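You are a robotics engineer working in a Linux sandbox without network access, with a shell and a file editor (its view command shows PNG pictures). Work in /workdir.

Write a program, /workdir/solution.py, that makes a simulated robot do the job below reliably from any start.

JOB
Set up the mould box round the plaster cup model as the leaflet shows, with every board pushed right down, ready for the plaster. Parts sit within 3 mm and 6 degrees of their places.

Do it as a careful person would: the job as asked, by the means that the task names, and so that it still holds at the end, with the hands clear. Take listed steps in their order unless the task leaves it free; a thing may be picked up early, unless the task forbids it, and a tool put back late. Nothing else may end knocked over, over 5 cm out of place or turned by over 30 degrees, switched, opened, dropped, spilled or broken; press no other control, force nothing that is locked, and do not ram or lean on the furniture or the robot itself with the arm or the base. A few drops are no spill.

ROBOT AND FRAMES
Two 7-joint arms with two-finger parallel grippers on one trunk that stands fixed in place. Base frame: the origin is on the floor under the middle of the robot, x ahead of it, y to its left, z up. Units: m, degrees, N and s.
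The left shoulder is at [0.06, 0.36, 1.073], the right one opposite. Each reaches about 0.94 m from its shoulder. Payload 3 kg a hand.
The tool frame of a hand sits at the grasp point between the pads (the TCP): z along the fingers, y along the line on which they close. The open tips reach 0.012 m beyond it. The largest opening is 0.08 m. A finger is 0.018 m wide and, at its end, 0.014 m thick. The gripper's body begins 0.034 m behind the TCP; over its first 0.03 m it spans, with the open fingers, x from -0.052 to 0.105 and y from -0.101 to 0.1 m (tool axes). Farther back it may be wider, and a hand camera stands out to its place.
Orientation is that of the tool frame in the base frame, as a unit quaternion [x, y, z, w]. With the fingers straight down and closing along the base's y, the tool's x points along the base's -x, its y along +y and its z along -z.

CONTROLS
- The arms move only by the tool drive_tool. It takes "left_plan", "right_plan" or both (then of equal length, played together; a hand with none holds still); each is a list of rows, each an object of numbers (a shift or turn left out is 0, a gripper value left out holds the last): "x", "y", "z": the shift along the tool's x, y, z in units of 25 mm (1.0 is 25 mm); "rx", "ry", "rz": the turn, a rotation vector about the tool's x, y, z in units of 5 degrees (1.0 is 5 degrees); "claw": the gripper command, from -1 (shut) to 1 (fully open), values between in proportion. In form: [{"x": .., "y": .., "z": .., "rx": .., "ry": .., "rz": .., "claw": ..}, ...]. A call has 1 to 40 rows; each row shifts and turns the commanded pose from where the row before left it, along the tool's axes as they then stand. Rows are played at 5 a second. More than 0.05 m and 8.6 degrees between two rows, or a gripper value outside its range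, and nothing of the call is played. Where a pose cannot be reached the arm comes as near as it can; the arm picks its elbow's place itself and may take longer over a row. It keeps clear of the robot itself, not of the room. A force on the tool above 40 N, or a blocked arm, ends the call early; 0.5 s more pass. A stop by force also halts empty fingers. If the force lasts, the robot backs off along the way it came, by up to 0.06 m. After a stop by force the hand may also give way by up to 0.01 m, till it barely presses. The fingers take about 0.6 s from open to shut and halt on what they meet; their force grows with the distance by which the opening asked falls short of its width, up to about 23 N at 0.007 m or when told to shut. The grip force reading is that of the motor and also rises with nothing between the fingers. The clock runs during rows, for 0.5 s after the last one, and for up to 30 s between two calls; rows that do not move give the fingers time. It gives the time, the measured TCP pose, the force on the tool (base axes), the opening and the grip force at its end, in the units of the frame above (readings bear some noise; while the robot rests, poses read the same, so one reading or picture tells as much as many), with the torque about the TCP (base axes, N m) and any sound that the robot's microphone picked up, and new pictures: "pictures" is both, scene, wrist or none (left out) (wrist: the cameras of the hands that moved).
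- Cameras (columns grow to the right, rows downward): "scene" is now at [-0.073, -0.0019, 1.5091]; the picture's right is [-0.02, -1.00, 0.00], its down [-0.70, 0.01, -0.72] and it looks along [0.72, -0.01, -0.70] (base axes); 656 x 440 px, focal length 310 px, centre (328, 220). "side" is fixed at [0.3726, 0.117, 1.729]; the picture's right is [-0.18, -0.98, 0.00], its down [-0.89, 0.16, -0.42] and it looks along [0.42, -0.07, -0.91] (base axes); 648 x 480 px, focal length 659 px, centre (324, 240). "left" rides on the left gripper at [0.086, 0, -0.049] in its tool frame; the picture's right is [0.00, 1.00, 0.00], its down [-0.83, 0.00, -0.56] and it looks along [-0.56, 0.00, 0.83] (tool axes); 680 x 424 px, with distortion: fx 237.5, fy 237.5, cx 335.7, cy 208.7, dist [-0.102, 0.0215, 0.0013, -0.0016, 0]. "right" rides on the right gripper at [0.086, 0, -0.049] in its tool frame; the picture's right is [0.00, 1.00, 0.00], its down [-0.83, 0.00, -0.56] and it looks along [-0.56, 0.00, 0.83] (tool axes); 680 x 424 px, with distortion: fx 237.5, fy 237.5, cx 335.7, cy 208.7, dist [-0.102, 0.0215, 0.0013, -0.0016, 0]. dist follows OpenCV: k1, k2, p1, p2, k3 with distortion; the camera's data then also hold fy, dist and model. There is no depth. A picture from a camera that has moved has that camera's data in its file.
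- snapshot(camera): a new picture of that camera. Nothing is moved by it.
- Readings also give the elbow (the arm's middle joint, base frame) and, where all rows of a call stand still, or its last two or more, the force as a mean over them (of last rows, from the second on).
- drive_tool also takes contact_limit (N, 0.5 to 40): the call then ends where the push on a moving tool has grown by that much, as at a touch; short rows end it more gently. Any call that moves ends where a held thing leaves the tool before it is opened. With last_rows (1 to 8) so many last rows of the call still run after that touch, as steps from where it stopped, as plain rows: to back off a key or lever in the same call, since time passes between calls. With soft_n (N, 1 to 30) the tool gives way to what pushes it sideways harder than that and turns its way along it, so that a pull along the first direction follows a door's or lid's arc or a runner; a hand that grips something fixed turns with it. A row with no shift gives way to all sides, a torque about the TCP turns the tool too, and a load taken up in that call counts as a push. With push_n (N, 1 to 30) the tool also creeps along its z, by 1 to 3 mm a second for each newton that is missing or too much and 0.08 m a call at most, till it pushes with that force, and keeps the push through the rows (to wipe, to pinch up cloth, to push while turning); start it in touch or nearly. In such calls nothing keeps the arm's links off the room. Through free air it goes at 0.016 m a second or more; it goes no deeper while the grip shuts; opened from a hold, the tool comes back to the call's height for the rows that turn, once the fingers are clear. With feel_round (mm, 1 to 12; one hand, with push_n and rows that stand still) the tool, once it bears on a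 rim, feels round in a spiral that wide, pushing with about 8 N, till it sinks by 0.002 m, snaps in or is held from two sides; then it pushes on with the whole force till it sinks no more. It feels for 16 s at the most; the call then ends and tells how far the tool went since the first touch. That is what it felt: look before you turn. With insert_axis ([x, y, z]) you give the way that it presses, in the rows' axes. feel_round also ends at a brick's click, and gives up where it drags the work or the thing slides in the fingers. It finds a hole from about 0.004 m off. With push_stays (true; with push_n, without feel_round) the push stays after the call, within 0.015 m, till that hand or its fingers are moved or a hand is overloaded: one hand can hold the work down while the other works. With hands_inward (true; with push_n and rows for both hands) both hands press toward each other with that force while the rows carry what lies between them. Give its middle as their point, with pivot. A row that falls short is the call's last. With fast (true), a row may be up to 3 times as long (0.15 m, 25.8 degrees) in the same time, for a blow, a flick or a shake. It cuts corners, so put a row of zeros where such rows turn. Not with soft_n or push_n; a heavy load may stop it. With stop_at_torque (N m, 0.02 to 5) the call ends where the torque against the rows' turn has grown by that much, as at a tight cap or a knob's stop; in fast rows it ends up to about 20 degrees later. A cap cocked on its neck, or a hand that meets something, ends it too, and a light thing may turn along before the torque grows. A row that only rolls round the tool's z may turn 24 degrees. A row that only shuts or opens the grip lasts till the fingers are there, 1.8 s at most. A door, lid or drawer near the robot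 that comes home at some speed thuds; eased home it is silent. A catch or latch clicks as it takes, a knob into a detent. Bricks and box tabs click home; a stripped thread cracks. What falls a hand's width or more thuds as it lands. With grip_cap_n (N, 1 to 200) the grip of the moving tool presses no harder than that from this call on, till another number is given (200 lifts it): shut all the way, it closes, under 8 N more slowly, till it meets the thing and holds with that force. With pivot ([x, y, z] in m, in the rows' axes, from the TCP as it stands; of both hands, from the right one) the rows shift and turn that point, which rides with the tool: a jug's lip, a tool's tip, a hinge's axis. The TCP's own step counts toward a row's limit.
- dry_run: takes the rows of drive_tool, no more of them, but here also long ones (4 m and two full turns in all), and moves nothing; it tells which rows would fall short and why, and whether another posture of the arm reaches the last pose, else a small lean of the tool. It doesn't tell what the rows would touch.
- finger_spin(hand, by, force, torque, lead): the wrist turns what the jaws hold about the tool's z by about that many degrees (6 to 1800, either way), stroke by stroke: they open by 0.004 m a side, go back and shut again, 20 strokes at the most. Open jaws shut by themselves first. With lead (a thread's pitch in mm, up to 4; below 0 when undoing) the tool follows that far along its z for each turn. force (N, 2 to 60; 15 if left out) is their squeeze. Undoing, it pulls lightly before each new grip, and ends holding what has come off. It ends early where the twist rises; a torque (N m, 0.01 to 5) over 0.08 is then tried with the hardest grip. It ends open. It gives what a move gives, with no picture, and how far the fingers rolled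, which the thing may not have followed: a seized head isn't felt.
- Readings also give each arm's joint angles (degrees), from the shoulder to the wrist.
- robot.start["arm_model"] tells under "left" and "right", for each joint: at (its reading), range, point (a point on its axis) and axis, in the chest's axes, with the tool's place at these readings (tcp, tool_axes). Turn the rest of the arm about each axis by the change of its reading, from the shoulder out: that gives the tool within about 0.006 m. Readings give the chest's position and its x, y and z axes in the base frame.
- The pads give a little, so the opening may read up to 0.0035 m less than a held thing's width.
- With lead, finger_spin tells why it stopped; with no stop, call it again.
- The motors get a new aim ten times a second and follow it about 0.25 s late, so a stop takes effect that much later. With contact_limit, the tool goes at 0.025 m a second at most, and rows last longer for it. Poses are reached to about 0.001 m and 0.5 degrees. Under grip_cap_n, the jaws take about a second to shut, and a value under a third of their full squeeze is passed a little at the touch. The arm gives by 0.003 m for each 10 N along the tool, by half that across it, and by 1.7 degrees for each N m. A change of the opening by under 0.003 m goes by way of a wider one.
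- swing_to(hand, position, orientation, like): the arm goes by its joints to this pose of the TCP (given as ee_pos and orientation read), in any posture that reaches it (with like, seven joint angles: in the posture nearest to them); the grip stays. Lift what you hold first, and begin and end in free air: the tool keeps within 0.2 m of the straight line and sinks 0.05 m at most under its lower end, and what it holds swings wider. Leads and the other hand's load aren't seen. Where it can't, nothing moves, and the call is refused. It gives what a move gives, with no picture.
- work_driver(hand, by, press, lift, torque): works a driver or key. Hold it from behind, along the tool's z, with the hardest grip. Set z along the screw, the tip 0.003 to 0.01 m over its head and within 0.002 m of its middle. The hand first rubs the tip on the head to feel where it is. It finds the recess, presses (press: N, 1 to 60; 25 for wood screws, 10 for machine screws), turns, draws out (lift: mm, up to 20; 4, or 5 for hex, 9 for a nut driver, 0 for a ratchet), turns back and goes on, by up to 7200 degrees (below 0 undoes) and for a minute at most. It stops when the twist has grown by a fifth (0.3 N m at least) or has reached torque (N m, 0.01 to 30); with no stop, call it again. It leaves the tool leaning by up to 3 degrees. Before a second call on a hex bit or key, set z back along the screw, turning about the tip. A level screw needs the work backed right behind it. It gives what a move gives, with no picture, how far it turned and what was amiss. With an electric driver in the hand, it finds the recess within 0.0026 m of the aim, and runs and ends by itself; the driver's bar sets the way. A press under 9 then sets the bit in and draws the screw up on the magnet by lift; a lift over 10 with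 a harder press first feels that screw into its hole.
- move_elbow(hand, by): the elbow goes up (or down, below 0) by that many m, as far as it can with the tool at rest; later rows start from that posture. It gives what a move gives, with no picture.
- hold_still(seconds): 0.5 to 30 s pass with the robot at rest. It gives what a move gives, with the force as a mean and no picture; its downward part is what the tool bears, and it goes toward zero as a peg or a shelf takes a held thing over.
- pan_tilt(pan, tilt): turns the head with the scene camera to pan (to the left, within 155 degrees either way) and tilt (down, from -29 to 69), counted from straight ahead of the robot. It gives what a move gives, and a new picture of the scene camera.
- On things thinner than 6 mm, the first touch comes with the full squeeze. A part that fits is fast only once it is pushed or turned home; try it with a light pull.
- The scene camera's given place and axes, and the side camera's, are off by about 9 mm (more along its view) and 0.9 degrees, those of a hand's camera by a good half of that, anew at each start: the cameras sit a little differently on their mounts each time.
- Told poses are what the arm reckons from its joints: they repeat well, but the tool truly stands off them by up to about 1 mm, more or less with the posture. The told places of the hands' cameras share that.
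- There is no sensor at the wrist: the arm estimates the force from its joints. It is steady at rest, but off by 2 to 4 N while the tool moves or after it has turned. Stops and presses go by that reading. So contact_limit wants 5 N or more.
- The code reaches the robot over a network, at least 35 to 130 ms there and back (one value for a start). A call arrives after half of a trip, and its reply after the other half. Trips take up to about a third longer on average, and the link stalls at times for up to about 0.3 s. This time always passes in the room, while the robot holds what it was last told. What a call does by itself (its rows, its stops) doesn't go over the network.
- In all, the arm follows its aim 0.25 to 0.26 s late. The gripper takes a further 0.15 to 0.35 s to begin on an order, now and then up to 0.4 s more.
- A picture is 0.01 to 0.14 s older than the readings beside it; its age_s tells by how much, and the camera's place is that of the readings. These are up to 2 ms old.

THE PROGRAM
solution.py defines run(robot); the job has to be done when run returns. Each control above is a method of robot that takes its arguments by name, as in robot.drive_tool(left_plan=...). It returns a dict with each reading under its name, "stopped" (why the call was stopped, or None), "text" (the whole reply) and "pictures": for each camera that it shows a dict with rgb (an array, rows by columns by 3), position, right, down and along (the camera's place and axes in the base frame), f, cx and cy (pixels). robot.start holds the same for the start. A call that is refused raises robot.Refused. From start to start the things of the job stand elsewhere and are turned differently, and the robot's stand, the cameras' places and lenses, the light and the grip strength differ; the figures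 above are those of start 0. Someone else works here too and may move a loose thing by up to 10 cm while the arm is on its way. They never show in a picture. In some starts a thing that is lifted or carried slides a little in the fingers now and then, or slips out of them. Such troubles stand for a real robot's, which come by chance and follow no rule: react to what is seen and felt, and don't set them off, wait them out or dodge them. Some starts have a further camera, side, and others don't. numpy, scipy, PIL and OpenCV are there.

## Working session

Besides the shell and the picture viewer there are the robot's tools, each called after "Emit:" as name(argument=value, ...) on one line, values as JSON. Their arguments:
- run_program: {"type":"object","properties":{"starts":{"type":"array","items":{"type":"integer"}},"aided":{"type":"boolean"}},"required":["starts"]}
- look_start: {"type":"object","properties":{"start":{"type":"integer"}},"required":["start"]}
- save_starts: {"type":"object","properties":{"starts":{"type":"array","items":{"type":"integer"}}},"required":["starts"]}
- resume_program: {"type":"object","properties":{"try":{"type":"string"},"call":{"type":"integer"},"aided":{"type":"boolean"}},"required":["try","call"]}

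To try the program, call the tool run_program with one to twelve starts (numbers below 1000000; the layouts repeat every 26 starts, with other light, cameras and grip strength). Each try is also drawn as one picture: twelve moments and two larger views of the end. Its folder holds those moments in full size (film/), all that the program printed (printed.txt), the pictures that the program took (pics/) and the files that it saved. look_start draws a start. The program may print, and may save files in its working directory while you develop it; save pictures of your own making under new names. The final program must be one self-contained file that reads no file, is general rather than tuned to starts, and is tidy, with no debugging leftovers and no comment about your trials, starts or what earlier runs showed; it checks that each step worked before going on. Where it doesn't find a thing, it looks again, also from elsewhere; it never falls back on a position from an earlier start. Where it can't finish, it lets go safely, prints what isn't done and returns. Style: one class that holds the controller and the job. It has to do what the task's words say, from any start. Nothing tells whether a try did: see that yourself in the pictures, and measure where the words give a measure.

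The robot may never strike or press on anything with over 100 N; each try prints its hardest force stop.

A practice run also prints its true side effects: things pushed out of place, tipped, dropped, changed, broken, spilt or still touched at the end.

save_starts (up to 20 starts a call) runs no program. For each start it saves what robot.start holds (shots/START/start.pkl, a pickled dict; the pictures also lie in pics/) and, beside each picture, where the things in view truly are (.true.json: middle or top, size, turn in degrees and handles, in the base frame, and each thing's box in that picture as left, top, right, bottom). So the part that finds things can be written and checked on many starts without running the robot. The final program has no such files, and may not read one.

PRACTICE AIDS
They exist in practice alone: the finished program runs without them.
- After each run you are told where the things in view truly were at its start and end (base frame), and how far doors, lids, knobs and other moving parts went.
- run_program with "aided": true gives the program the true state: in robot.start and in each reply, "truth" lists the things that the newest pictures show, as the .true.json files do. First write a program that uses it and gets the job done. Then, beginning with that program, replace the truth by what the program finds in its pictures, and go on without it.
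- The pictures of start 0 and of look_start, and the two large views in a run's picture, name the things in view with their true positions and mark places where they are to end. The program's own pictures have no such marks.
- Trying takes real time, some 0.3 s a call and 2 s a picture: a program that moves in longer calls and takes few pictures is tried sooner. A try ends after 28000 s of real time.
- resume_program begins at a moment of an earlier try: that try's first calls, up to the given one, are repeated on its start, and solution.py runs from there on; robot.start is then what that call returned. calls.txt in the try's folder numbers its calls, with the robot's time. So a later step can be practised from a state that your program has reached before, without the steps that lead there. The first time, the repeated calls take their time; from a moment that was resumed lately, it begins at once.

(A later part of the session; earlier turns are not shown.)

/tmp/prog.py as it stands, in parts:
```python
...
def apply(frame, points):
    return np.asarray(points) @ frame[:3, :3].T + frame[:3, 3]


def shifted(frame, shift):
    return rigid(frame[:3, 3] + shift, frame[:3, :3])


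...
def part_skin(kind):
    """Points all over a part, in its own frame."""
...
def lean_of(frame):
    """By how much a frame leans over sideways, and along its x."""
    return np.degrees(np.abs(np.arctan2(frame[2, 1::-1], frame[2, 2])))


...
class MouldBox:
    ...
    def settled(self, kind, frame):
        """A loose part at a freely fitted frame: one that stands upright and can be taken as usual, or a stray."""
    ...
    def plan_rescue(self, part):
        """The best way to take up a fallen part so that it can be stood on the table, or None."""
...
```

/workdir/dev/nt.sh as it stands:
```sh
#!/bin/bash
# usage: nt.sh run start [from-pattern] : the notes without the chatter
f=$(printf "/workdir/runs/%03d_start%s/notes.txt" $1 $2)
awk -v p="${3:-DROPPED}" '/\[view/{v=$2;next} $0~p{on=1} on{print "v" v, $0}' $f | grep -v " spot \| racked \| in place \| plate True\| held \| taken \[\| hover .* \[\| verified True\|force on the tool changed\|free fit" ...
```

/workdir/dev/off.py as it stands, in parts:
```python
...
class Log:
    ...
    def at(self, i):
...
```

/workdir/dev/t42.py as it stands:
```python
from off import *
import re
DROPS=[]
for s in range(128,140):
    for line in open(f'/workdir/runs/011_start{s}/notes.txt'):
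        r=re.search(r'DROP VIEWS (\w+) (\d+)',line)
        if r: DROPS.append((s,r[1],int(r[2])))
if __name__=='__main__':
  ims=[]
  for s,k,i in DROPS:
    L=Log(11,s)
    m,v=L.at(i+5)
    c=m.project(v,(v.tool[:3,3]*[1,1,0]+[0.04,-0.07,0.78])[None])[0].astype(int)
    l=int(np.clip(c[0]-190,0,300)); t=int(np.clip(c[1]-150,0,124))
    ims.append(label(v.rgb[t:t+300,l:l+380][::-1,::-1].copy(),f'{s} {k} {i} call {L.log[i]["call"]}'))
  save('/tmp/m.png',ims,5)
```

View /tmp/m1.png

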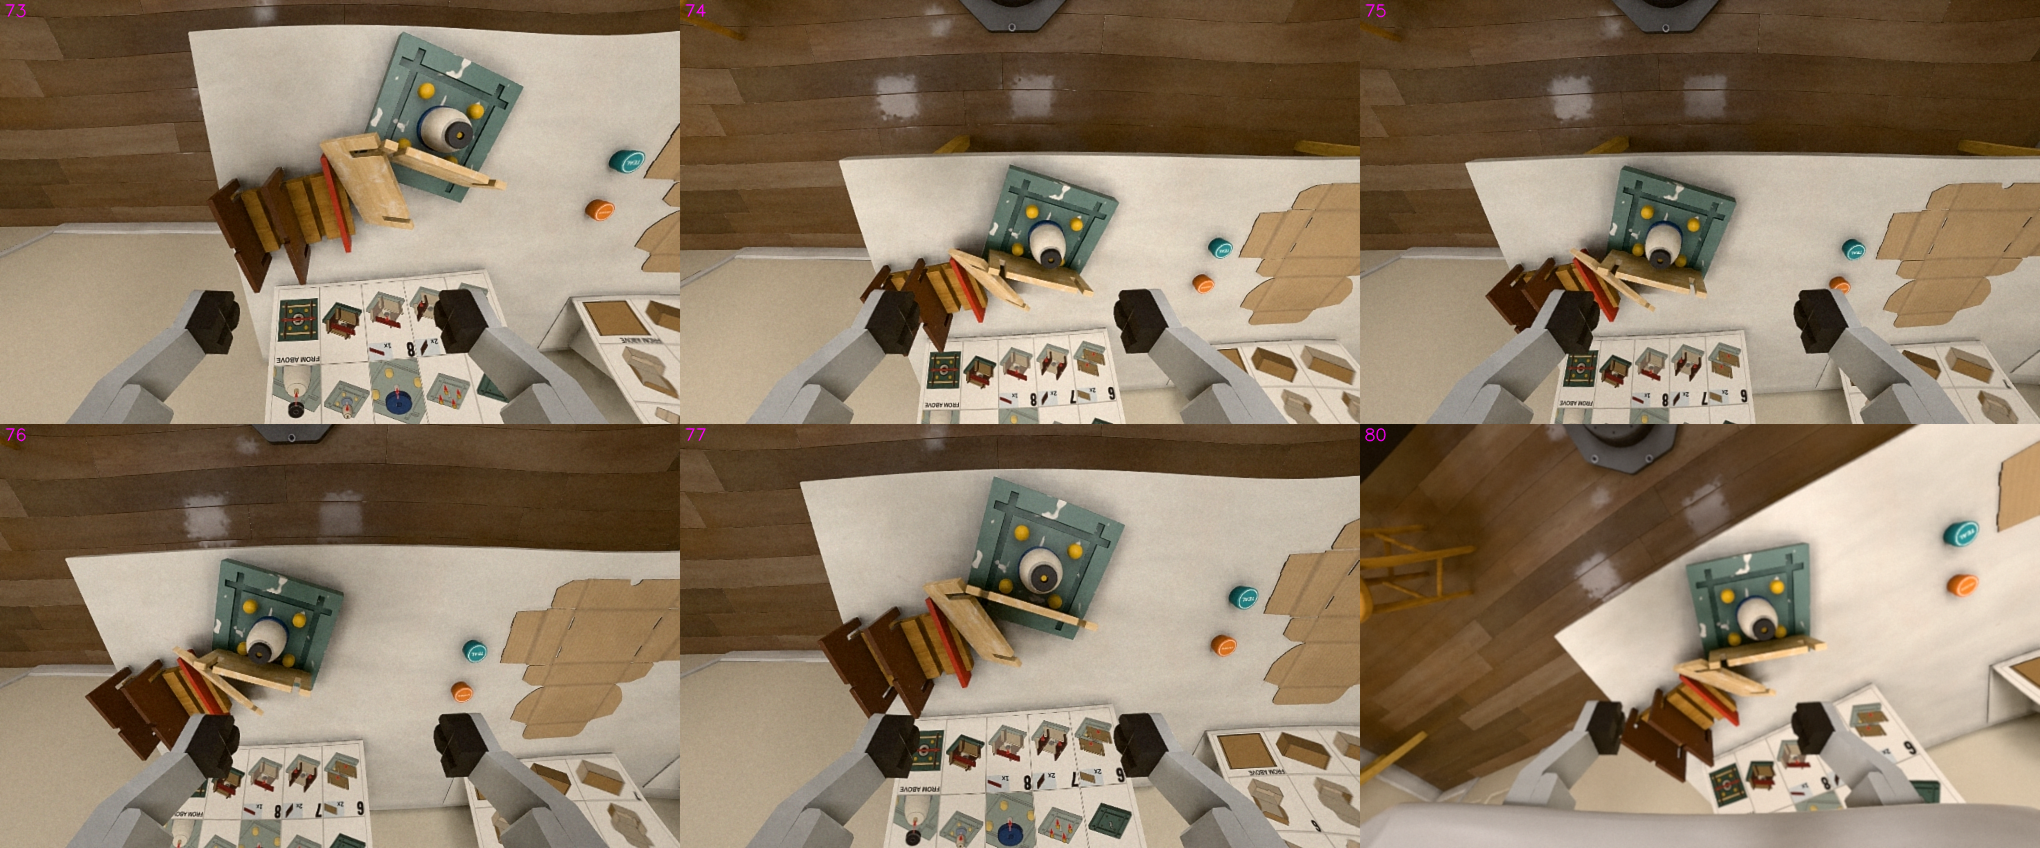

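View /tmp/m2.png

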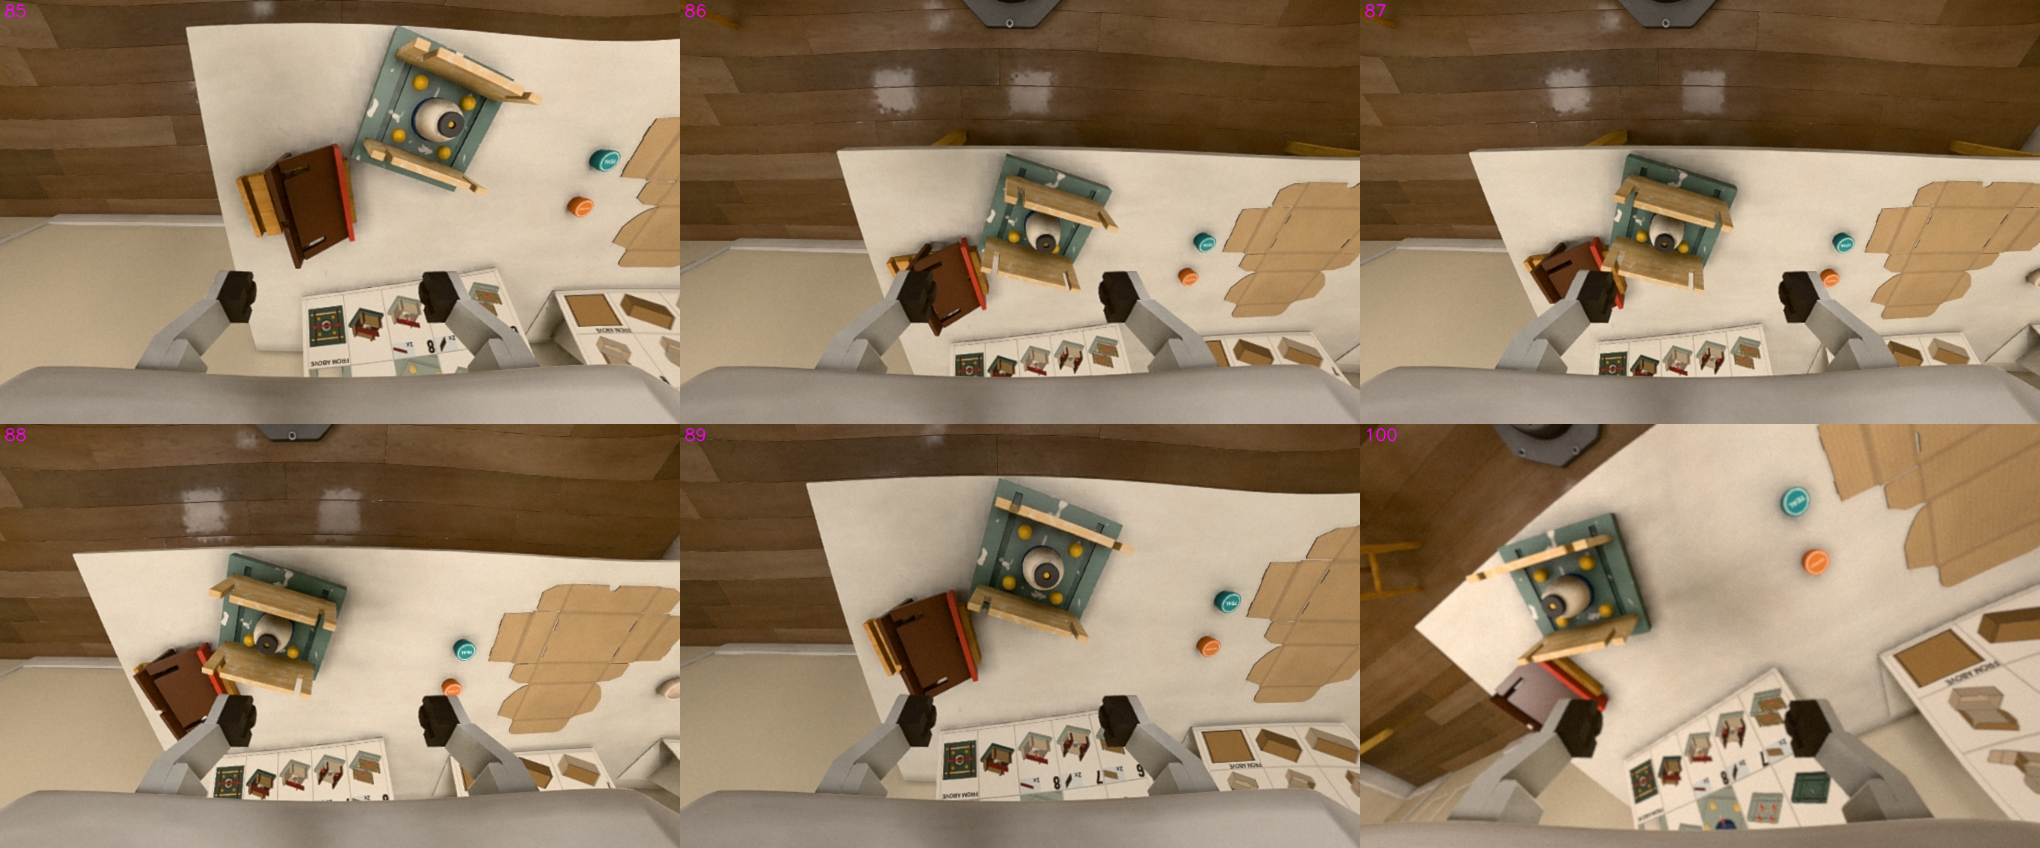

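View /tmp/m3.png

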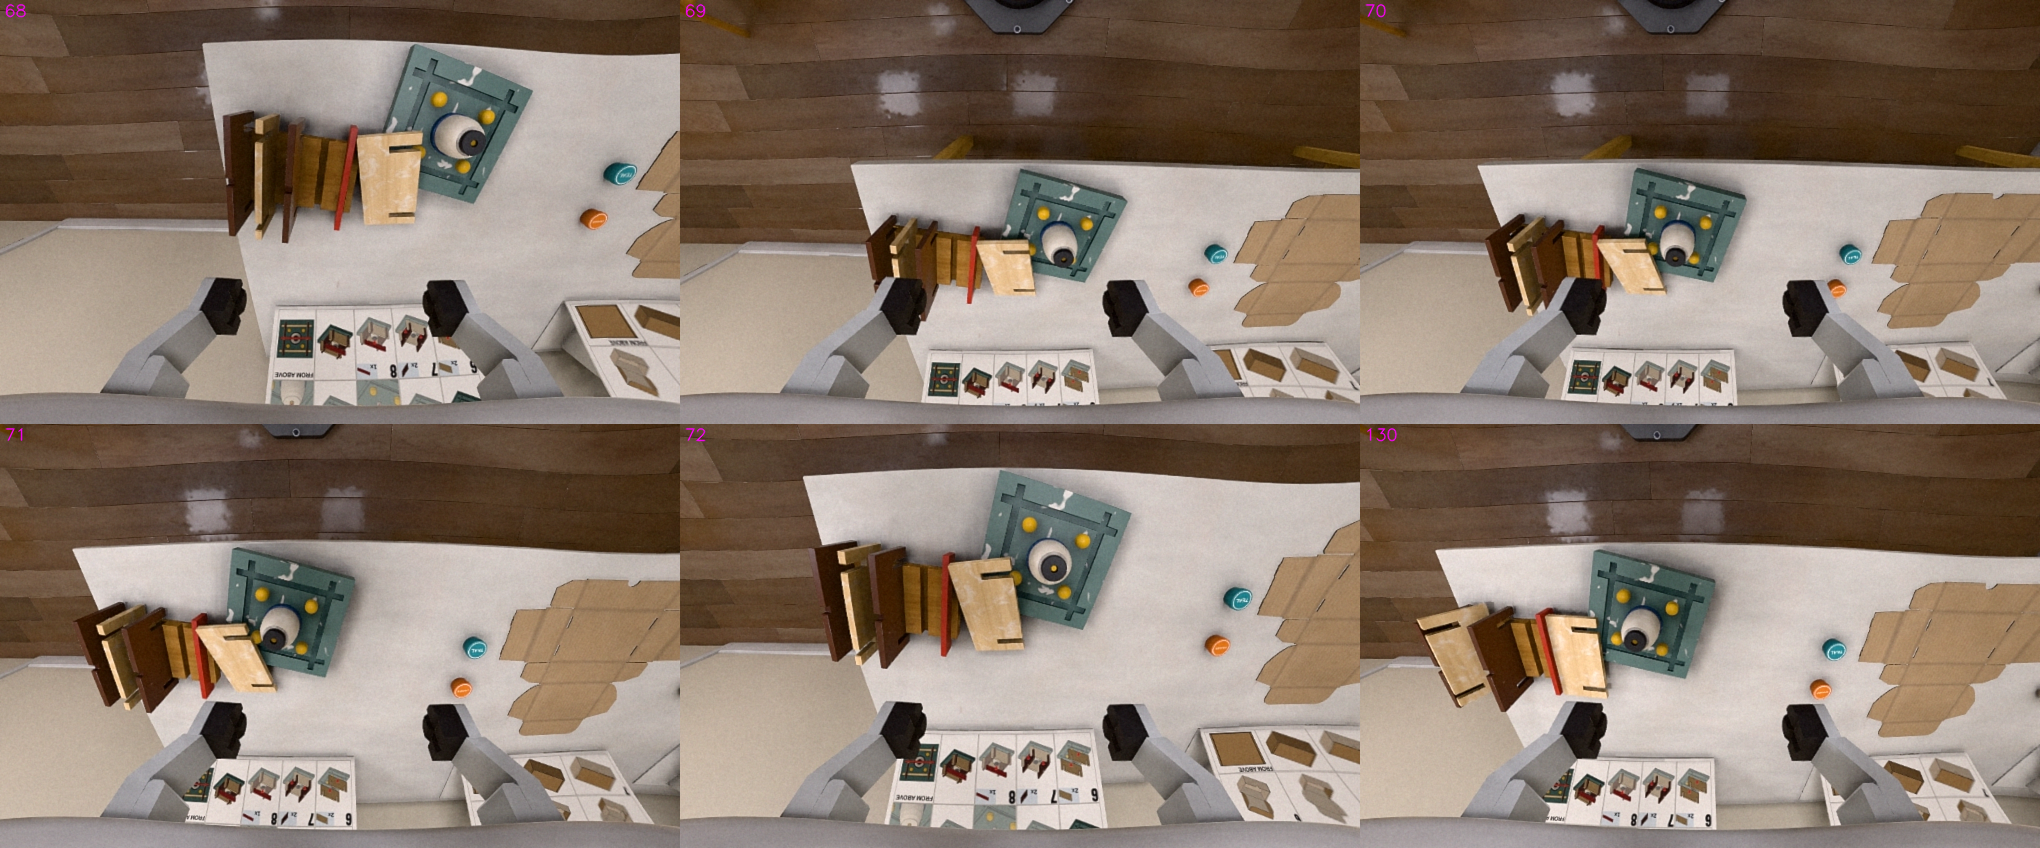

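```bash
cd /workdir/dev && cat t54.py; ls; for s in 175 176 178 180 181 182 184 185 186; do echo "=== $s"; ./nt.sh 22 $s | grep "DROPPED\|RESCUE\|RIGHT\|onward\|handed\|LOST\|survey\|hangs" | cut -c1-170 | head -14; done
```

```text
from off import *
from t42 import DROPS
def states():
    for n in range(22):
        if not os.path.exists(f'/tmp/drop{n}.pkl'): continue
        s,k,i=DROPS[n]
        L=Log(11,s); m,_=L.at(i+4); vars(m).update(pickle.load(open(f'/tmp/drop{n}.pkl','rb')))
        m.loose=[p for p in m.loose if p.kind!='key']
        yield f'd{n} 11/{s} v{i+4}',m
    for s in range(140,152):
        L=Log(13,s); seen=[]
        for i,e in enumerate(L.log):
            st=[p for p in e['state']['loose'] if p.stray and not any(k==p.kind and np.allclose(f,p.frame,atol=.03) for k,f in seen)]
            if st and len(seen)<6:
                m,_=L.at(i); m.only=[p.frame for p in st]; seen+=[(p.kind,p.frame) for p in st]
                yield f'13/{s} v{i}',m
if __name__=='__main__':
  for name,m in states():
    if len(sys.argv)>1 and name.split()[0] not in sys.argv[1:]: continue
    m.reachable=lambda *a: True; m.refused=[]
    for p in m.loose:
        if p.stray and (not hasattr(m,'only') or any(np.allclose(f,p.frame) for f in m.only)):
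            t=time.time(); ln=lean_of(p.frame)
            if not m.settled(p.kind,p.frame).stray: print(name,p.kind,'upright now'); continue
            up=None
            if p.kind in BOARD and (ln<=(19,2.5)).all():
                m.touch=lambda *a:None; m.move=lambda *a,**k:None; m.lift_off=lambda h:None
                up=m.right_up(p)
            plan=m.plan_rescue(p)
            print(name,p.kind,'lean %.0f %.0f z %.3f'%(*ln,apply(p.frame,part_skin(p.kind))[:,2].mean()),'%.0fs'%(time.time()-t),'right_up',up,plan and '%s cost %.1f w %.3f at %s z %s stand %s swap %s'%(plan.hand,plan.cost,plan.width,plan.grip[:3,3].round(3),(p.frame@plan.grip)[:3,2].round(2),can_stand(plan.grip),''),flush=True)
a.py
ba0.py
base.py
cal.pkl
drop_add.py
drop_tail.py
e1.py
e2.py
e3.py
e4.py
e5.py
e6.py
ex1.py
ex2.py
ex3.py
ex4.py
final_tail.py
mkcal.py
mkresume.py
mkset.py
mont.py
nt.sh
off.py
pushes.py
round_add.py
round_tail.py
sim.py
sub.py
survey1.py
t1.py
t10.py
t11.py
t12.py
t13.py
t14.py
t15.py
t16.py
t17.py
t18.py
t19.py
t2.py
t20.py
t21.py
t22.py
t23.py
t24.py
t25.py
t26.py
t27.py
t28.py
t29.py
t3.py
t30.py
t31.py
t4.py
t40.py
t41.py
t42.py
t43.py
t44.py
t45.py
t46.py
t47.py
t48.py
t5.py
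t50.py
t51.py
t52.py
t53.py
t54.py
t55.py
t56.py
t57.py
t58.py
t59.py
t6.py
t60.py
t61.py
t62.py
t7.py
t8.py
t9.py
tail.py
vis0.py
vw.py
=== 175
v101 421 566.5 DROPPED dark 5 11 [ 0.667 -0.032 0.937 ]
v106 435 580.8 survey {'bar': 1} [0.662 0.057] [('dark', ([ 0.685, -0.087, 0.785]), ([0.136, 0.757, 0.638]))]
v111 449 616.4 survey {'bar': 1} [0.662 0.057] [('dark', ([ 0.685, -0.087, 0.785]), ([-0.135, -0.757, 0.638]))]
v116 463 662.5 survey {'bar': 1} [0.662 0.057] [('dark', ([ 0.685 , -0.087, 0.785]), ([-0.136, -0.757, 0.638]))]
v116 471 697.5 RESCUE dark ('right', 3.518, 0.055, ([-0.059, -0.015, 0.063]), ([ 0.265, 0.613, -0.743]))
v118 484 722.3 onward (True, ([0.826, 0.035, 0.887]))
v119 487 726.3 hangs 0.041 0.819 0.002
v121 496 744.7 handed over True 0.008 [-0.6 -0.1 1.8]
v121 501 755.6 onward (False, ([0.750, 0.256, 0.79 ]))
v122 505 763.4 hangs 0.008 0.806 0.007
v127 526 793.8 survey {} [0.662 0.057] []
v142 590 887.8 survey {} [0.662 0.056] []
v149 610 919.0 survey {} [0.662 0.057 ] []
=== 176
v92 410 571.7 DROPPED dark 3 11 [ 0.681 -0.105 0.938]
v97 424 586.1 survey {} [0.665 0.040] []
=== 178
v78 330 437.4 DROPPED pale 2 21 [ 0.698 -0.175 0.923]
v83 344 451.9 survey {} [0.656 0.060] []
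=== 180
v87 351 473.7 DROPPED pale 2 14 [ 0.782 -0.082 0.892]
v92 365 488.6 survey {} [0.67 0.056] [('pale', ([ 0.792, -0.119, 0.747 ]), ([ 0.005, -0.132, 0.991]))]
v92 365 488.6 RIGHT UP pale [7.600 0.340] [ 0.001 -0.011 0. ]
v97 384 522.3 survey {} [0.670 0.056] []
v138 565 780.7 survey {} [0.670 0.056] []
=== 181
v100 424 568.9 DROPPED bar 8 13 [0.665 0.053 0.896]
v105 439 586.4 survey {} [0.665 0.053] [('bar', ([0.690, 0.039, 0.830]), ([-0.489, 0.871, -0.041]))]
v105 443 598.5 RESCUE bar ('right', 3.636, 0.022, ([-0.073, 0. , 0.012]), ([-0.209, 0.846, -0.489]))
v112 460 622.4 survey {} [0.664 0.053] [('bar', ([0.690, 0.039, 0.830]), ([-0.492, 0.869, -0.043]))]
v112 466 637.9 RESCUE bar ('right', 3.750, 0.022, ([-0.073, 0. , 0.012]), ([-0.205, 0.845, -0.492]))
v114 498 669.8 onward None
v119 523 715.3 survey {} [0.665 0.053] [('bar', ([0.691, 0.039, 0.829]), ([ 0.483, -0.875 , -0.015]))]
v119 527 725.6 RESCUE bar ('right', 4.138, 0.022, ([0.073, 0. , 0.025 ]), ([ 0.223, 0.867, -0.444]))
v121 539 745.0 onward (True, ([0.828, 0.073, 0.941]))
v122 544 755.0 hangs 0.008 0.910 0.008
v122 546 755.0 onward (True, ([0.83 , 0.074 , 0.936]))
v123 548 760.9 hangs 0.008 0.915 0.003
v125 556 776.4 handed over True 0.008 [ 1.8 -1.8 0. ]
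v125 560 784.7 onward (False, ([0.733, 0.283, 0.79 ]))
=== 182
v87 371 497.5 DROPPED dark 5 11 [ 0.678 -0.037 0.938]
v92 385 512.6 survey {'bar': 1} [0.670 0.050] [('dark', ([ 0.709, -0.043, 0.745]), ([ 0.028, -0.615, 0.787]))]
v97 400 552.3 survey {'bar': 1} [0.670 0.049] [('dark', ([ 0.709, -0.043, 0.745]), ([ 0.036, -0.618, 0.784]))]
v102 413 597.6 survey {'bar': 1} [0.670 0.049] [('dark', ([ 0.709, -0.043, 0.745]), ([-0.035, 0.617, 0.785]))]
v102 416 631.8 RESCUE dark ('right', 0.706, 0.022, ([0. , 0. , 0.078]), ([-0.020, 0.618 , -0.785]))
v104 426 650.8 onward (False, ([ 0.662, -0.153, 0.79 ]))
v105 429 656.6 hangs 0.008 0.869 0.001
v110 447 685.0 survey {} [0.670 0.050] []
=== 184
v94 422 573.1 DROPPED dark 1 27 [ 0.808 -0.158 0.937]
v99 436 588.5 survey {} [0.668 0.057 ] [('dark', ([ 0.816, -0.158, 0.746]), ([-0.004 , -0.136, 0.990]))]
v99 436 588.5 RIGHT UP dark [7.819 0.230] [ 0.000 -0.011 0. ]
v104 455 618.4 survey {} [0.668 0.057 ] []
=== 185
v96 399 564.1 DROPPED dark 5 17 [ 0.720 -0.100 0.938 ]
v101 413 579.9 survey {'dark': 2} [0.664 0.061] []
v106 429 617.1 survey {} [0.666 0.060] [('dark', ([ 0.752, -0.153, 0.745]), ([-0.000, 0.107, 0.994])), ('dark', ([ 0.786, -0.155, 0.763]), ([-0.009, 0.123, 0.992]))]
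v106 429 617.1 RIGHT UP dark [7.090 0.534] [ 0.002 -0.010 0. ]
v111 451 679.5 survey {} [0.664 0.061 ] [('dark', ([ 0.752, -0.152, 0.746]), ([ 0.002, -0.120, 0.992]))]
v111 456 700.7 RESCUE dark ('left', 1.164, 0.022, ([-0.068, 0. , 0.078]), ([ 0.018, -0.118, -0.992]))
v113 469 725.9 onward (False, ([0.759, 0.251, 0.79 ]))
v113 472 733.8 onward False
v118 486 750.5 survey {} [0.666 0.060] []
=== 186
v73 305 402.2 DROPPED pale 1 20 [ 0.831 -0.096 0.940]
v78 320 417.6 survey {} [0.659 0.055] []
```

```bash
cd /workdir/dev && ls /tmp/drop*.pkl | wc -l; cat > t63.py <<'EOF'
from off import *
from t54 import states as old
def states():
    for name,m in old():
        if name.split()[0] in ('d0','d9','d10','d11','d12','d15','d17') or name in ('13/142 v78','13/143 v97') or name.startswith('13/144'): yield name,m
    for s,i in ((179,90),(183,73),(183,83),(183,94)):
        m,_=Log(22,s).at(i); yield f'22/{s} v{i}',m
if __name__=='__main__':
  keep=[]
  for name,m in states():
    m.reachable=lambda *a: True; m.refused=[]
    for p in m.loose:
        if p.stray and m.settled(p.kind,p.frame).stray and (not hasattr(m,'only') or any(np.allclose(f,p.frame) for f in m.only)):
            if m.plan_rescue(p): print(name,p.kind,'has plan'); continue
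            loose=m.loose; out=[]
            own=apply(p.frame,part_skin(p.kind))
            for q in loose:
                if q is not p and KDTree(own).query(apply(q.frame,part_skin(q.kind)))[0].min()<.05:
                    m.loose=[x for x in loose if x is not q]; a=bool(m.plan_rescue(p)); m.loose=loose
                    out.append((q.kind,a,bool(m.plan_rescue(q))))
            m.loose=[p]; alone=bool(m.plan_rescue(p)); m.loose=loose
            pl=m.plate; m.plate=shifted(pl,(0,.3,0)); noplate=bool(m.plan_rescue(p)); m.plate=pl
            print(name,p.kind,'lean %.0f %.0f'%tuple(lean_of(p.frame)),'mid',own.mean(0).round(3),'z %.3f %.3f'%(own[:,2].min(),own[:,2].max()),'without (kind, helps, can take)',out,'alone',alone,'no plate',noplate,flush=True)
EOF
timeout 3000 python3 t63.py > /tmp/t63.txt 2>&1 &
sleep 560; cat /tmp/t63.txt
```

```text
21
d0 11/128 v67 pale has plan
d0 11/128 v67 dark lean 25 14 mid [ 0.709 -0.065  0.796] z 0.739 0.854 without (kind, helps, can take) [('bar', False, False), ('pale', True, True)] alone True no plate True
d9 11/132 v64 pale lean 89 86 mid [ 0.591 -0.051  0.763] z 0.740 0.785 without (kind, helps, can take) [('dark', True, False), ('pale', False, True)] alone True no plate True
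d9 11/132 v64 dark lean 51 2 mid [ 0.72  -0.065  0.771] z 0.739 0.803 without (kind, helps, can take) [('dark', False, True), ('bar', False, False), ('pale', False, False), ('pale', False, True)] alone False no plate False
d9 11/132 v64 pale has plan
d10 11/132 v75 pale lean 89 85 mid [ 0.59  -0.051  0.762] z 0.740 0.784 without (kind, helps, can take) [('pale', False, True), ('dark', False, False)] alone False no plate True
d10 11/132 v75 dark has plan
d10 11/132 v75 pale has plan
d10 11/132 v75 dark lean 51 2 mid [ 0.72  -0.065  0.771] z 0.739 0.802 without (kind, helps, can take) [('bar', False, False), ('pale', False, False), ('dark', False, True), ('pale', False, True)] alone False no plate False
d11 11/133 v60 dark lean 113 178 mid [ 0.734 -0.073  0.783] z 0.761 0.804 without (kind, helps, can take) [('dark', False, True)] alone False no plate True
d12 11/133 v71 dark lean 115 180 mid [ 0.734 -0.076  0.784] z 0.762 0.806 without (kind, helps, can take) [('dark', False, True)] alone False no plate False
d12 11/133 v71 dark has plan
d15 11/135 v91 pale has plan
d15 11/135 v91 dark lean 90 90 mid [ 0.651 -0.026  0.79 ] z 0.739 0.841 without (kind, helps, can take) [('dark', False, True), ('bar', False, False), ('pale', False, True), ('pale', True, True)] alone True no plate True
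d15 11/135 v91 pale has plan
d17 11/135 v113 pale has plan
d17 11/135 v113 bar lean 92 171 mid [ 0.786 -0.1    0.766] z 0.760 0.771 without (kind, helps, can take) [] alone False no plate False
13/142 v78 dark lean 91 159 mid [ 0.711 -0.19   0.743] z 0.737 0.748 without (kind, helps, can take) [('dark', False, True)] alone False no plate False
13/142 v78 dark has plan
13/143 v97 pale lean 29 0 mid [ 0.708 -0.132  0.793] z 0.753 0.833 without (kind, helps, can take) [('dark', False, False), ('bar', False, False), ('pale', False, False)] alone True no plate False
13/144 v81 dark has plan
13/144 v81 pale lean 17 13 mid [ 0.767 -0.055  0.81 ] z 0.751 0.868 without (kind, helps, can take) [('dark', True, True)] alone True no plate False
13/144 v87 dark has plan
13/144 v87 bar lean 0 14 mid [0.853 0.015 0.775] z 0.739 0.811 without (kind, helps, can take) [] alone True no plate False
22/179 v90 dark lean 124 179 mid [ 0.789 -0.103  0.788] z 0.759 0.816 without (kind, helps, can take) [('bar', False, False), ('dark', False, False)] alone False no plate False
22/179 v90 dark lean 8 1 mid [ 0.799 -0.14   0.787] z 0.743 0.831 without (kind, helps, can take) [('dark', True, False)] alone True no plate False
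22/183 v73 pale lean 83 62 mid [ 0.738 -0.018  0.768] z 0.740 0.796 without (kind, helps, can take) [('bar', False, False)] alone True no plate False
22/183 v83 pale lean 86 72 mid [ 0.739 -0.029  0.766] z 0.740 0.793 without (kind, helps, can take) [('bar', False, False)] alone True no plate False
22/183 v94 pale lean 89 67 mid [ 0.737 -0.041  0.768] z 0.761 0.775 without (kind, helps, can take) [('bar', False, False)] alone False no plate False
```

```bash
cd /workdir/dev && ./nt.sh 22 175 "survey {} " | grep -v "elbow\|still seated\|force on the" | awk '$2>500' | cut -c1-200 | head -50; ./nt.sh 22 180 | grep -v "elbow\|still seated" | awk '$2>500' | cut -c1-200 | head -30
```

```text
v121 501 755.6 onward (False, ([0.750, 0.256, 0.79 ]))
v122 505 763.4 hangs 0.008 0.806 0.007
v122 512 777.2 set down [-0.000 0.000 0.001]
v127 526 793.8 survey {} [0.662 0.057] []
v127 526 793.8 STEP dark ('left', 0.233, ([-0.009, 0. , 0.074]), 7.016e-15)
v129 536 813.7 grasp dark False [-0.000 0.000 0.000] 0.008
v132 549 830.3 PUSH 0 False 0.001 0.047 before [-0.000 0.000 -0.000] [ 0.219 0.213 -0.082] after [-0.000 0.000] [ 1.4 3.6 -0.8]
v133 553 834.2 PUSH 0 False -0.000 0.036 before [0.000 0.000 0.000] [ 0.218 0.213 -0.264] after [-0.000 0.000] [-0.4 -1. 0.9]
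v133 554 836.9 down False 0.001 [-7.1 -0.5 6.1]
v134 561 847.6 pressed dark 0.000 0.000 [-10.3 1.3 25. ]
v135 565 850.9 STEP bar ('right', 1.393, ([-0.07 , 0. , 0.031]), 7.016e-15)
v137 576 869.8 hover bar None
v142 590 887.8 survey {} [0.662 0.056] []
v142 590 887.8 STEP bar ('right', 1.193, ([-0.07 , 0. , 0.031]), 7.016e-15)
v144 596 901.0 hover bar None
v149 610 919.0 survey {} [0.662 0.057 ] []
v149 610 919.0 STEP bar ('right', 1.193, ([-0.07 , 0. , 0.031]), 7.016e-15)
v151 621 939.0 grasp bar False [0.000 0.000 0.000] 0.008
v154 631 951.0 PUSH 0 True -0.000 -0.003 before [-0.000 0.000 0.000] [-0.044 0.167 0.108] after [-0.000 0.000] [2.8 0.4 0.4]
v155 637 960.6 pressed bar 0.000 0.000 [-5.7 -2.1 22.7]
v123 502 691.6 grasp dark False [ 0.000 -0.000 0.000] 0.008
v126 515 711.1 PUSH 0 False 0.000 0.047 before [-0.000 -0.000 -0.000] [ 0.085 -0.004 0.082] after [-0.000 0.000] [-1.2 0.7 -1.4]
v127 518 714.9 PUSH 0 False 0.001 0.036 before [-0.000 -0.000 -0.000] [ 0.070 -0.117 0.033] after [-0.000 -0.000] [0.4 0.6 0.5]
v127 519 717.7 down False -0.000 [-1.5 0.2 1.1]
v128 525 726.5 pressed dark 0.000 0.000 [1.8 1.2 1.3]
v129 528 728.8 STEP bar ('right', 0.645, ([-0. , 0. , 0.031]), 7.016e-15)
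v131 539 746.1 grasp bar False [-0.000 -0.001 0. ] 0.008
v133 551 765.1 set down [-0.000 -0.000 0.000]
v138 565 780.7 survey {} [0.670 0.056] []
v138 565 780.7 STEP bar ('right', 0.781, ([-0. , 0. , 0.031]), 7.016e-15)
v140 574 795.5 grasp bar False [0.000 0.000 0.000] 0.008
v143 585 808.6 PUSH 0 False -0.000 -0.003 before [ 0.000 0.000 -0.000] [-0.036 -0.062 0.141] after [0.000 0.000] [-0.9 0.9 2.3]
v144 591 817.9 pressed bar 0.000 0.000 [-5.7 -2.9 22.2]
```

```bash
cd /workdir && wc -l src/*.py && cat build.sh && cat src/h_run.py && cat src/g_rescue.py
```

```text
   467 src/a_head.py
   171 src/b_motion.py
   264 src/c_vision.py
   399 src/d_find.py
   226 src/e_plan.py
   349 src/f_job.py
   172 src/g_rescue.py
    84 src/h_run.py
  2132 total
#!/bin/bash
# usage: build.sh [tail]   (default: the final tail)
cd /workdir
cat src/*.py > /tmp/prog.py
cat /tmp/prog.py ${1:-dev/final_tail.py} > solution.py
python -m py_compile solution.py && wc -l solution.py

    # ------------------------------------------------------------------ the job

    def make_room(self, step):
        """The plan and the part for a step, after sliding the plate if that makes it easier."""
        group = 'board' if step.kind in BOARD else step.kind
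        if any(not self.off_plate(part.frame) for part in self.loose):
            return self.choose(step)
        slide = None if group in self.cramped else self.slide_nearer(step)
        if slide is not None:
            self.slide_plate(slide)
        plan, part = self.choose(step)
        if plan is None or plan.cost > 4.0:
            slide = self.slide_clear(step, plan.cost if plan else np.inf)
            if slide is not None:
                self.cramped.add(group)
                self.slide_plate(slide)
                plan, part = self.choose(step)
        return plan, part

    def seated(self, step):
        """Whether the hand that has just left a part sees it in its seat, from where it is or from higher up."""
        hand = self.active
        for lift in (0.0, 0.04, 0.04):
            if lift:
                self.go(hand, self.within_reach(hand, raised(self.aim[hand], lift), 0.004), rest=2)
            view = self.look(hand)
            if self.follow_plate(view) and self.in_place(view, step):
                return True
        return False

    def check(self, step):
        """See that a part is in its seat, and push it right down if it is a board. Returns whether all is well."""
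        step.done = step.checked = self.seated(step) and (step.kind in ROUND or self.press_home(step) and self.seated(step))
        self.note('verified', step.done)
        return step.checked

    def attempt(self, step):
        """One go at a step. Returns whether it has worked."""
        plan, part = self.make_room(step)
        self.note('STEP', step.kind, plan and (plan.hand, float(plan.cost), plan.grip[:3, 3], float(np.degrees(np.arcsin(plan.grip[0, 2])))))
        if plan is None:
            any(self.rescue(part) or self.draw_out(part) for part in self.loose if part.kind == step.kind)
            return False
        lifted = self.pick(plan, part)
        if self.load is None:
            return False
        step.source = self.load.source
        if not (lifted and self.put(plan, step)):
            self.set_down(step.source)
            return False
        hand = plan.hand
        step.proud = max(0.0, (self.tool(hand) @ inverse(self.load.grip))[2, 3] - (self.plate @ step.seat)[2, 3])
        self.let_go(hand, self.wide(step.kind))
        step.done = True
        return self.check(step)

    def tidy_up(self):
        """Set one fallen part upright, the uppermost if that can be done. Returns whether one was tried."""
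        for part in self.loose:
            if part.kind in ROUND and (part.stray or all(gap(part.frame, stand) > 0.002 for stand in self.stands)):
                self.examine(part)
        strays = sorted((part for part in self.loose if part.stray), key=lambda part: -apply(part.frame, part_skin(part.kind))[:, 2].mean())
        tried = self.rescues < 20 and any(way(part) for way, part in product((self.right_up, self.rescue, self.draw_out), strays))
        self.rescues += tried
        return tried

    def run(self):
        try:
            self.get_ready()
            while step := next((step for step in self.steps if not step.checked), None):
                if self.tidy_up():
                    self.survey()
                    continue
                found = step.done or any(part.kind == step.kind and not part.stray for part in self.loose)
                step.tries += 1 if found else 3
                if step.tries > 9:
                    raise Stuck(f'the {NAMES[step.kind]} could not be ' + ('put in place' if found else 'picked up'))
                if not (found and (self.check(step) if step.done else self.attempt(step))):
                    self.survey()
        except Stuck as trouble:
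            print(f'Not finished: {trouble}. Not in place:', ', '.join(NAMES[step.kind] for step in self.steps if not step.checked))
        for hand in HANDS:
            self.park(hand)

    # ------------------------------------------------------------------ parts that have fallen over

    def close_views(self, kind, at):
        """Pictures of a round part at this frame, from close by and from several sides."""
        cloud, skin, views = self.obstacles(), apply(at, part_skin(kind)), []
        top = np.r_[skin[:, :2].mean(0), skin[:, 2].max()]
        hand = min(HANDS, key=lambda hand: np.linalg.norm(top - self.shoulder[hand]))
        for turn in (-75.0, 0.0, 75.0):
            over = hand_pose(top, self.azimuth(hand, top) + 0.5 * TURN_MIDDLE[hand] + turn)
            frames = (self.within_reach(hand, raised(over, height), 0.01) for height in np.arange(0.045, 0.2, 0.015))
            frame = next((frame for frame in frames if self.clear_path([frame], OPEN, cloud, skin, 0.009)), None)
            if frame is not None and self.travel(hand, frame, OPEN):
                views.append(self.look(hand))
        return views

    def examine(self, part):
        """Look closely at a round part, and note how it lies."""
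        kind, views = part.kind, self.close_views(part.kind, part.frame)
        guesses = [part.frame] + self.ways_to_rest(kind, part.frame, part)
        fits = [self.fit_stray(views, kind, guess, part) for guess in guesses] if len(views) > 1 else []
        best = max(fits, key=lambda fit: fit.share * fit.count * (kind not in DISCS or fit.frame[2, 2] > -0.1), default=None)
        self.note('EXAMINED', kind, len(views), best and (float(best.share), best.count, apply(best.frame, part_skin(kind).mean(0)), best.frame[:3, 2]))
        if best is not None and best.share > 0.6:
            vars(part).update(vars(self.settled(kind, best.frame)))
            self.stands += [part.frame] * (not part.stray)

    def right_up(self, part):
        """Draw a board that only leans a little upright by its top edge. Returns whether there was a way to try."""
        if part.kind not in BOARD or (lean_of(part.frame) > (19.0, 2.5)).any():
            return False
        top, foot = (0.0, 0.0, BOARD[part.kind][0]), np.array([0.0, -np.sign(part.frame[2, 1]) * BOARD_THICK / 2, 0.0])
        upright = pose(apply(part.frame, foot), yaw_of(part.frame)) @ pose(-foot)
        draw = (apply(upright, top) - apply(part.frame, top)) * (1, 1, 0)
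        hand, frame = self.plan_press(part.kind, shifted(upright, -draw), 0.0, part)
        if hand is None or self.was_refused(hand, frame) or self.clearance(frame, finger_boxes(0.0), self.obstacles(part)) < 0.002:
            return False
        self.note('RIGHT UP', part.kind, lean_of(part.frame), draw)
        self.drag(hand, frame, draw)
        return True

    def draw_out(self, part):
        """Draw a round part that can't be gripped where it lies to where there is more room. Returns whether there was a way to try."""
        if part.kind not in ROUND:
            return False
        skin, cloud = apply(part.frame, part_skin(part.kind)), self.obstacles(part)
        beside = KDTree(cloud[cloud[:, 2] > skin[:, 2].min() + 0.003])
        draw = max((0.03 * heading(yaw) for yaw in range(0, 360, 15)),
                   key=lambda draw: sum(beside.query(skin + share * draw)[0].min() / share for share in (0.2, 0.5, 1.0)))
        top = np.r_[skin[:, :2].mean(0), skin[:, 2].max()] + 0.2 * draw * (part.kind in DISCS)
        frames = [pose(top, yaw) @ tip_pose(tilt) for yaw, tilt in product(range(0, 360, 20), (0, 15, -20))]
        passed = np.vstack([cloud - share * draw for share in (0.0, 0.5, 1.0)])
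        cost, frame, hand = min(((*self.best_pose(hand, frames, 0.0, passed), hand) for hand in HANDS), key=lambda choice: choice[0])
        self.note('DRAW OUT', part.kind, draw, cost)
        if frame is not None:
            self.drag(hand, frame, draw)
        return frame is not None

    def drag(self, hand, frame, draw):
        """Rest the shut fingertips on a part at this pose, and draw it along."""
        self.refused.append((hand, frame))
        self.touch(hand, frame, 0.0, 7.0)
        pressing = raised(self.aim[hand], -0.002)
        self.note('touched', self.miss(hand, frame)[0], self.force(hand))
        self.move(hand, pressing, shifted(pressing, draw), step=0.003, rest=2)
        self.note('drawn', self.force(hand))
        self.lift_off(hand)

    def inspect(self, plan, part):
        """Look at a fallen part from close by and bring its frame up to date. Returns whether it lies as was thought."""
        hand, views = plan.hand, []
        over = raised(part.frame @ plan.grip @ pose(-0.04 * way_in(part.kind, plan.grip)), 0.03)
        beside = [raised(over, 0.04) @ pose((0.0, side, 0.0)) for side in (-0.05, 0.05)]
        for frame in (self.best_pose(hand, beside, plan.opening, self.obstacles())[1], over):
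            if frame is not None:
                if not self.travel(hand, frame, plan.opening):
                    return False
                views.append(self.look(hand))
        fit = self.fit_stray(views, part.kind, part.frame, part)
        self.note('inspected', fit.share, fit.count, fit.numbers, apart(part.kind, part.frame, fit.frame))
        if fit.share < 0.55 or apart(part.kind, part.frame, fit.frame) > 0.008:
            return False
        middle = part_skin(part.kind).mean(0)
        part.frame = fit.frame if part.kind in BOARD else shifted(part.frame, apply(fit.frame, middle) - apply(part.frame, middle))
        return True

    def rescue(self, part):
        """Take up a part that has fallen over and stand it on the table. Returns whether there was a way to try."""
        for hand in HANDS:
            self.park(hand)
        plan = self.plan_rescue(part)
        self.note('RESCUE', part.kind, plan and (plan.hand, float(plan.cost), plan.opening, plan.grip[:3, 3], (part.frame @ plan.grip)[:3, 2]))
        if plan is None:
            return False
        hand, way = plan.hand, way_in(part.kind, plan.grip)
        self.refused.append((hand, part.frame @ plan.grip))
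        if not self.inspect(plan, part):
            return True
        pick = part.frame @ plan.grip
        self.go(hand, pick @ pose(-0.04 * way), step=0.02, rest=2)
        self.settle(hand, pick @ pose(-0.04 * way))
        self.move(hand, pick, step=0.004, rest=2, contact_limit=7.0)
        self.note('approached', *self.miss(hand, pick))
        if np.linalg.norm(self.miss(hand, pick)[0]) < 0.004:
            self.set_fingers(hand, 0.0)
            self.note('shut', self.opening(hand), self.force(hand))
        if self.carries(plan):
            out = raised(self.aim[hand] @ pose(-0.02 * way), 0.006)
            self.move(hand, out, self.within_reach(hand, raised(out, 0.04), 0.004), step=0.008, contact_limit=12.0)
            self.note('lifted', self.opening(hand), self.force(hand))
        self.loose = [other for other in self.loose if other is not part]
        self.load = plan
        if not self.stand_up():
            hand = self.load.hand
            if self.carries(self.load):
                self.travel(hand, self.within_reach(hand, raised(pick, 0.12), 0.004))
                self.move(hand, self.within_reach(hand, pick, 0.004), step=0.005, contact_limit=7.0)
            self.let_go(hand, plan.opening, way)
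        return True

    def carries(self, load):
        return abs(self.opening(load.hand) - load.width) < 0.005

    def stand_up(self):
        """Stand the rescued load on the table, if need be by way of the other hand. Returns whether that is done."""
        for _ in range(6):
            load = self.load
            onward = self.carries(load) and self.plan_onward(load, self.obstacles())
            self.note('onward', onward and (onward.stand is None, onward.frame[:3, 3]))
            if not onward or not self.travel(load.hand, self.within_reach(load.hand, onward.frame @ load.grip, 0.003)):
                return False
            if self.carries(load) and self.hangs_true():
                if onward.stand is not None:
                    self.set_down(onward.stand)
                    return True
                self.hand_over(onward.grip)
        return False

    def hangs_true(self):
        """See how a rescued board hangs in the fingers, and note it. Returns whether that is about as was thought."""
        load = self.load
        if load.kind in ROUND:
            return True
        view, before = self.look(load.hand), inverse(load.grip)
        held, share = self.fit_held(view, before, SLIDES + SWINGS)
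        self.note('hangs', self.opening(load.hand), float(share), apart(load.kind, before, held))
        if share > 0.68:
            load.grip = inverse(held)
        return apart(load.kind, before, inverse(load.grip)) < 0.008

    def hand_over(self, grip):
        """Let the other hand take the load with this grip, and draw back the hand that is then empty."""
        load = self.load
        giver, taker = load.hand, OTHER[load.hand]
        start = self.tool(giver) @ inverse(load.grip)
        if self.go(taker, *(start @ grip @ pose((0.0, 0.0, -back)) for back in (0.12, 0.06)), opening=SWAP_OPENING, rest=2):
            fit = self.fit_stray([self.look(hand) for hand in HANDS], load.kind, start)
            self.note('offered', fit.share, fit.count, fit.numbers)
            take = (fit.frame if fit.share > 0.6 else start) @ grip
            self.go(taker, take @ pose((0.0, 0.0, -0.04)), step=0.02)
            self.move(taker, take, step=0.005, rest=2, contact_limit=7.0)
            self.note('at the board', *self.miss(taker, take))
            if np.linalg.norm(self.miss(taker, take)[0]) < 0.006:
                self.set_fingers(taker, 0.0)
        second = Record(kind=load.kind, hand=taker, grip=grip, width=BOARD_THICK, opening=self.wide(load.kind))
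        self.load, empty = (second, load) if self.holds(taker, load.kind) else (load, second)
        self.note('handed over', self.load is second, self.opening(taker), self.force(taker))
        self.active = self.load.hand
        self.set_fingers(empty.hand, max(empty.opening, SWAP_OPENING))
        back = self.aim[empty.hand] @ pose(-0.03 * way_in(empty.kind, empty.grip))
        self.go(empty.hand, back, step=0.01)
        self.go(empty.hand, back @ pose((0.0, 0.0, -0.1)), self.home[empty.hand])
```

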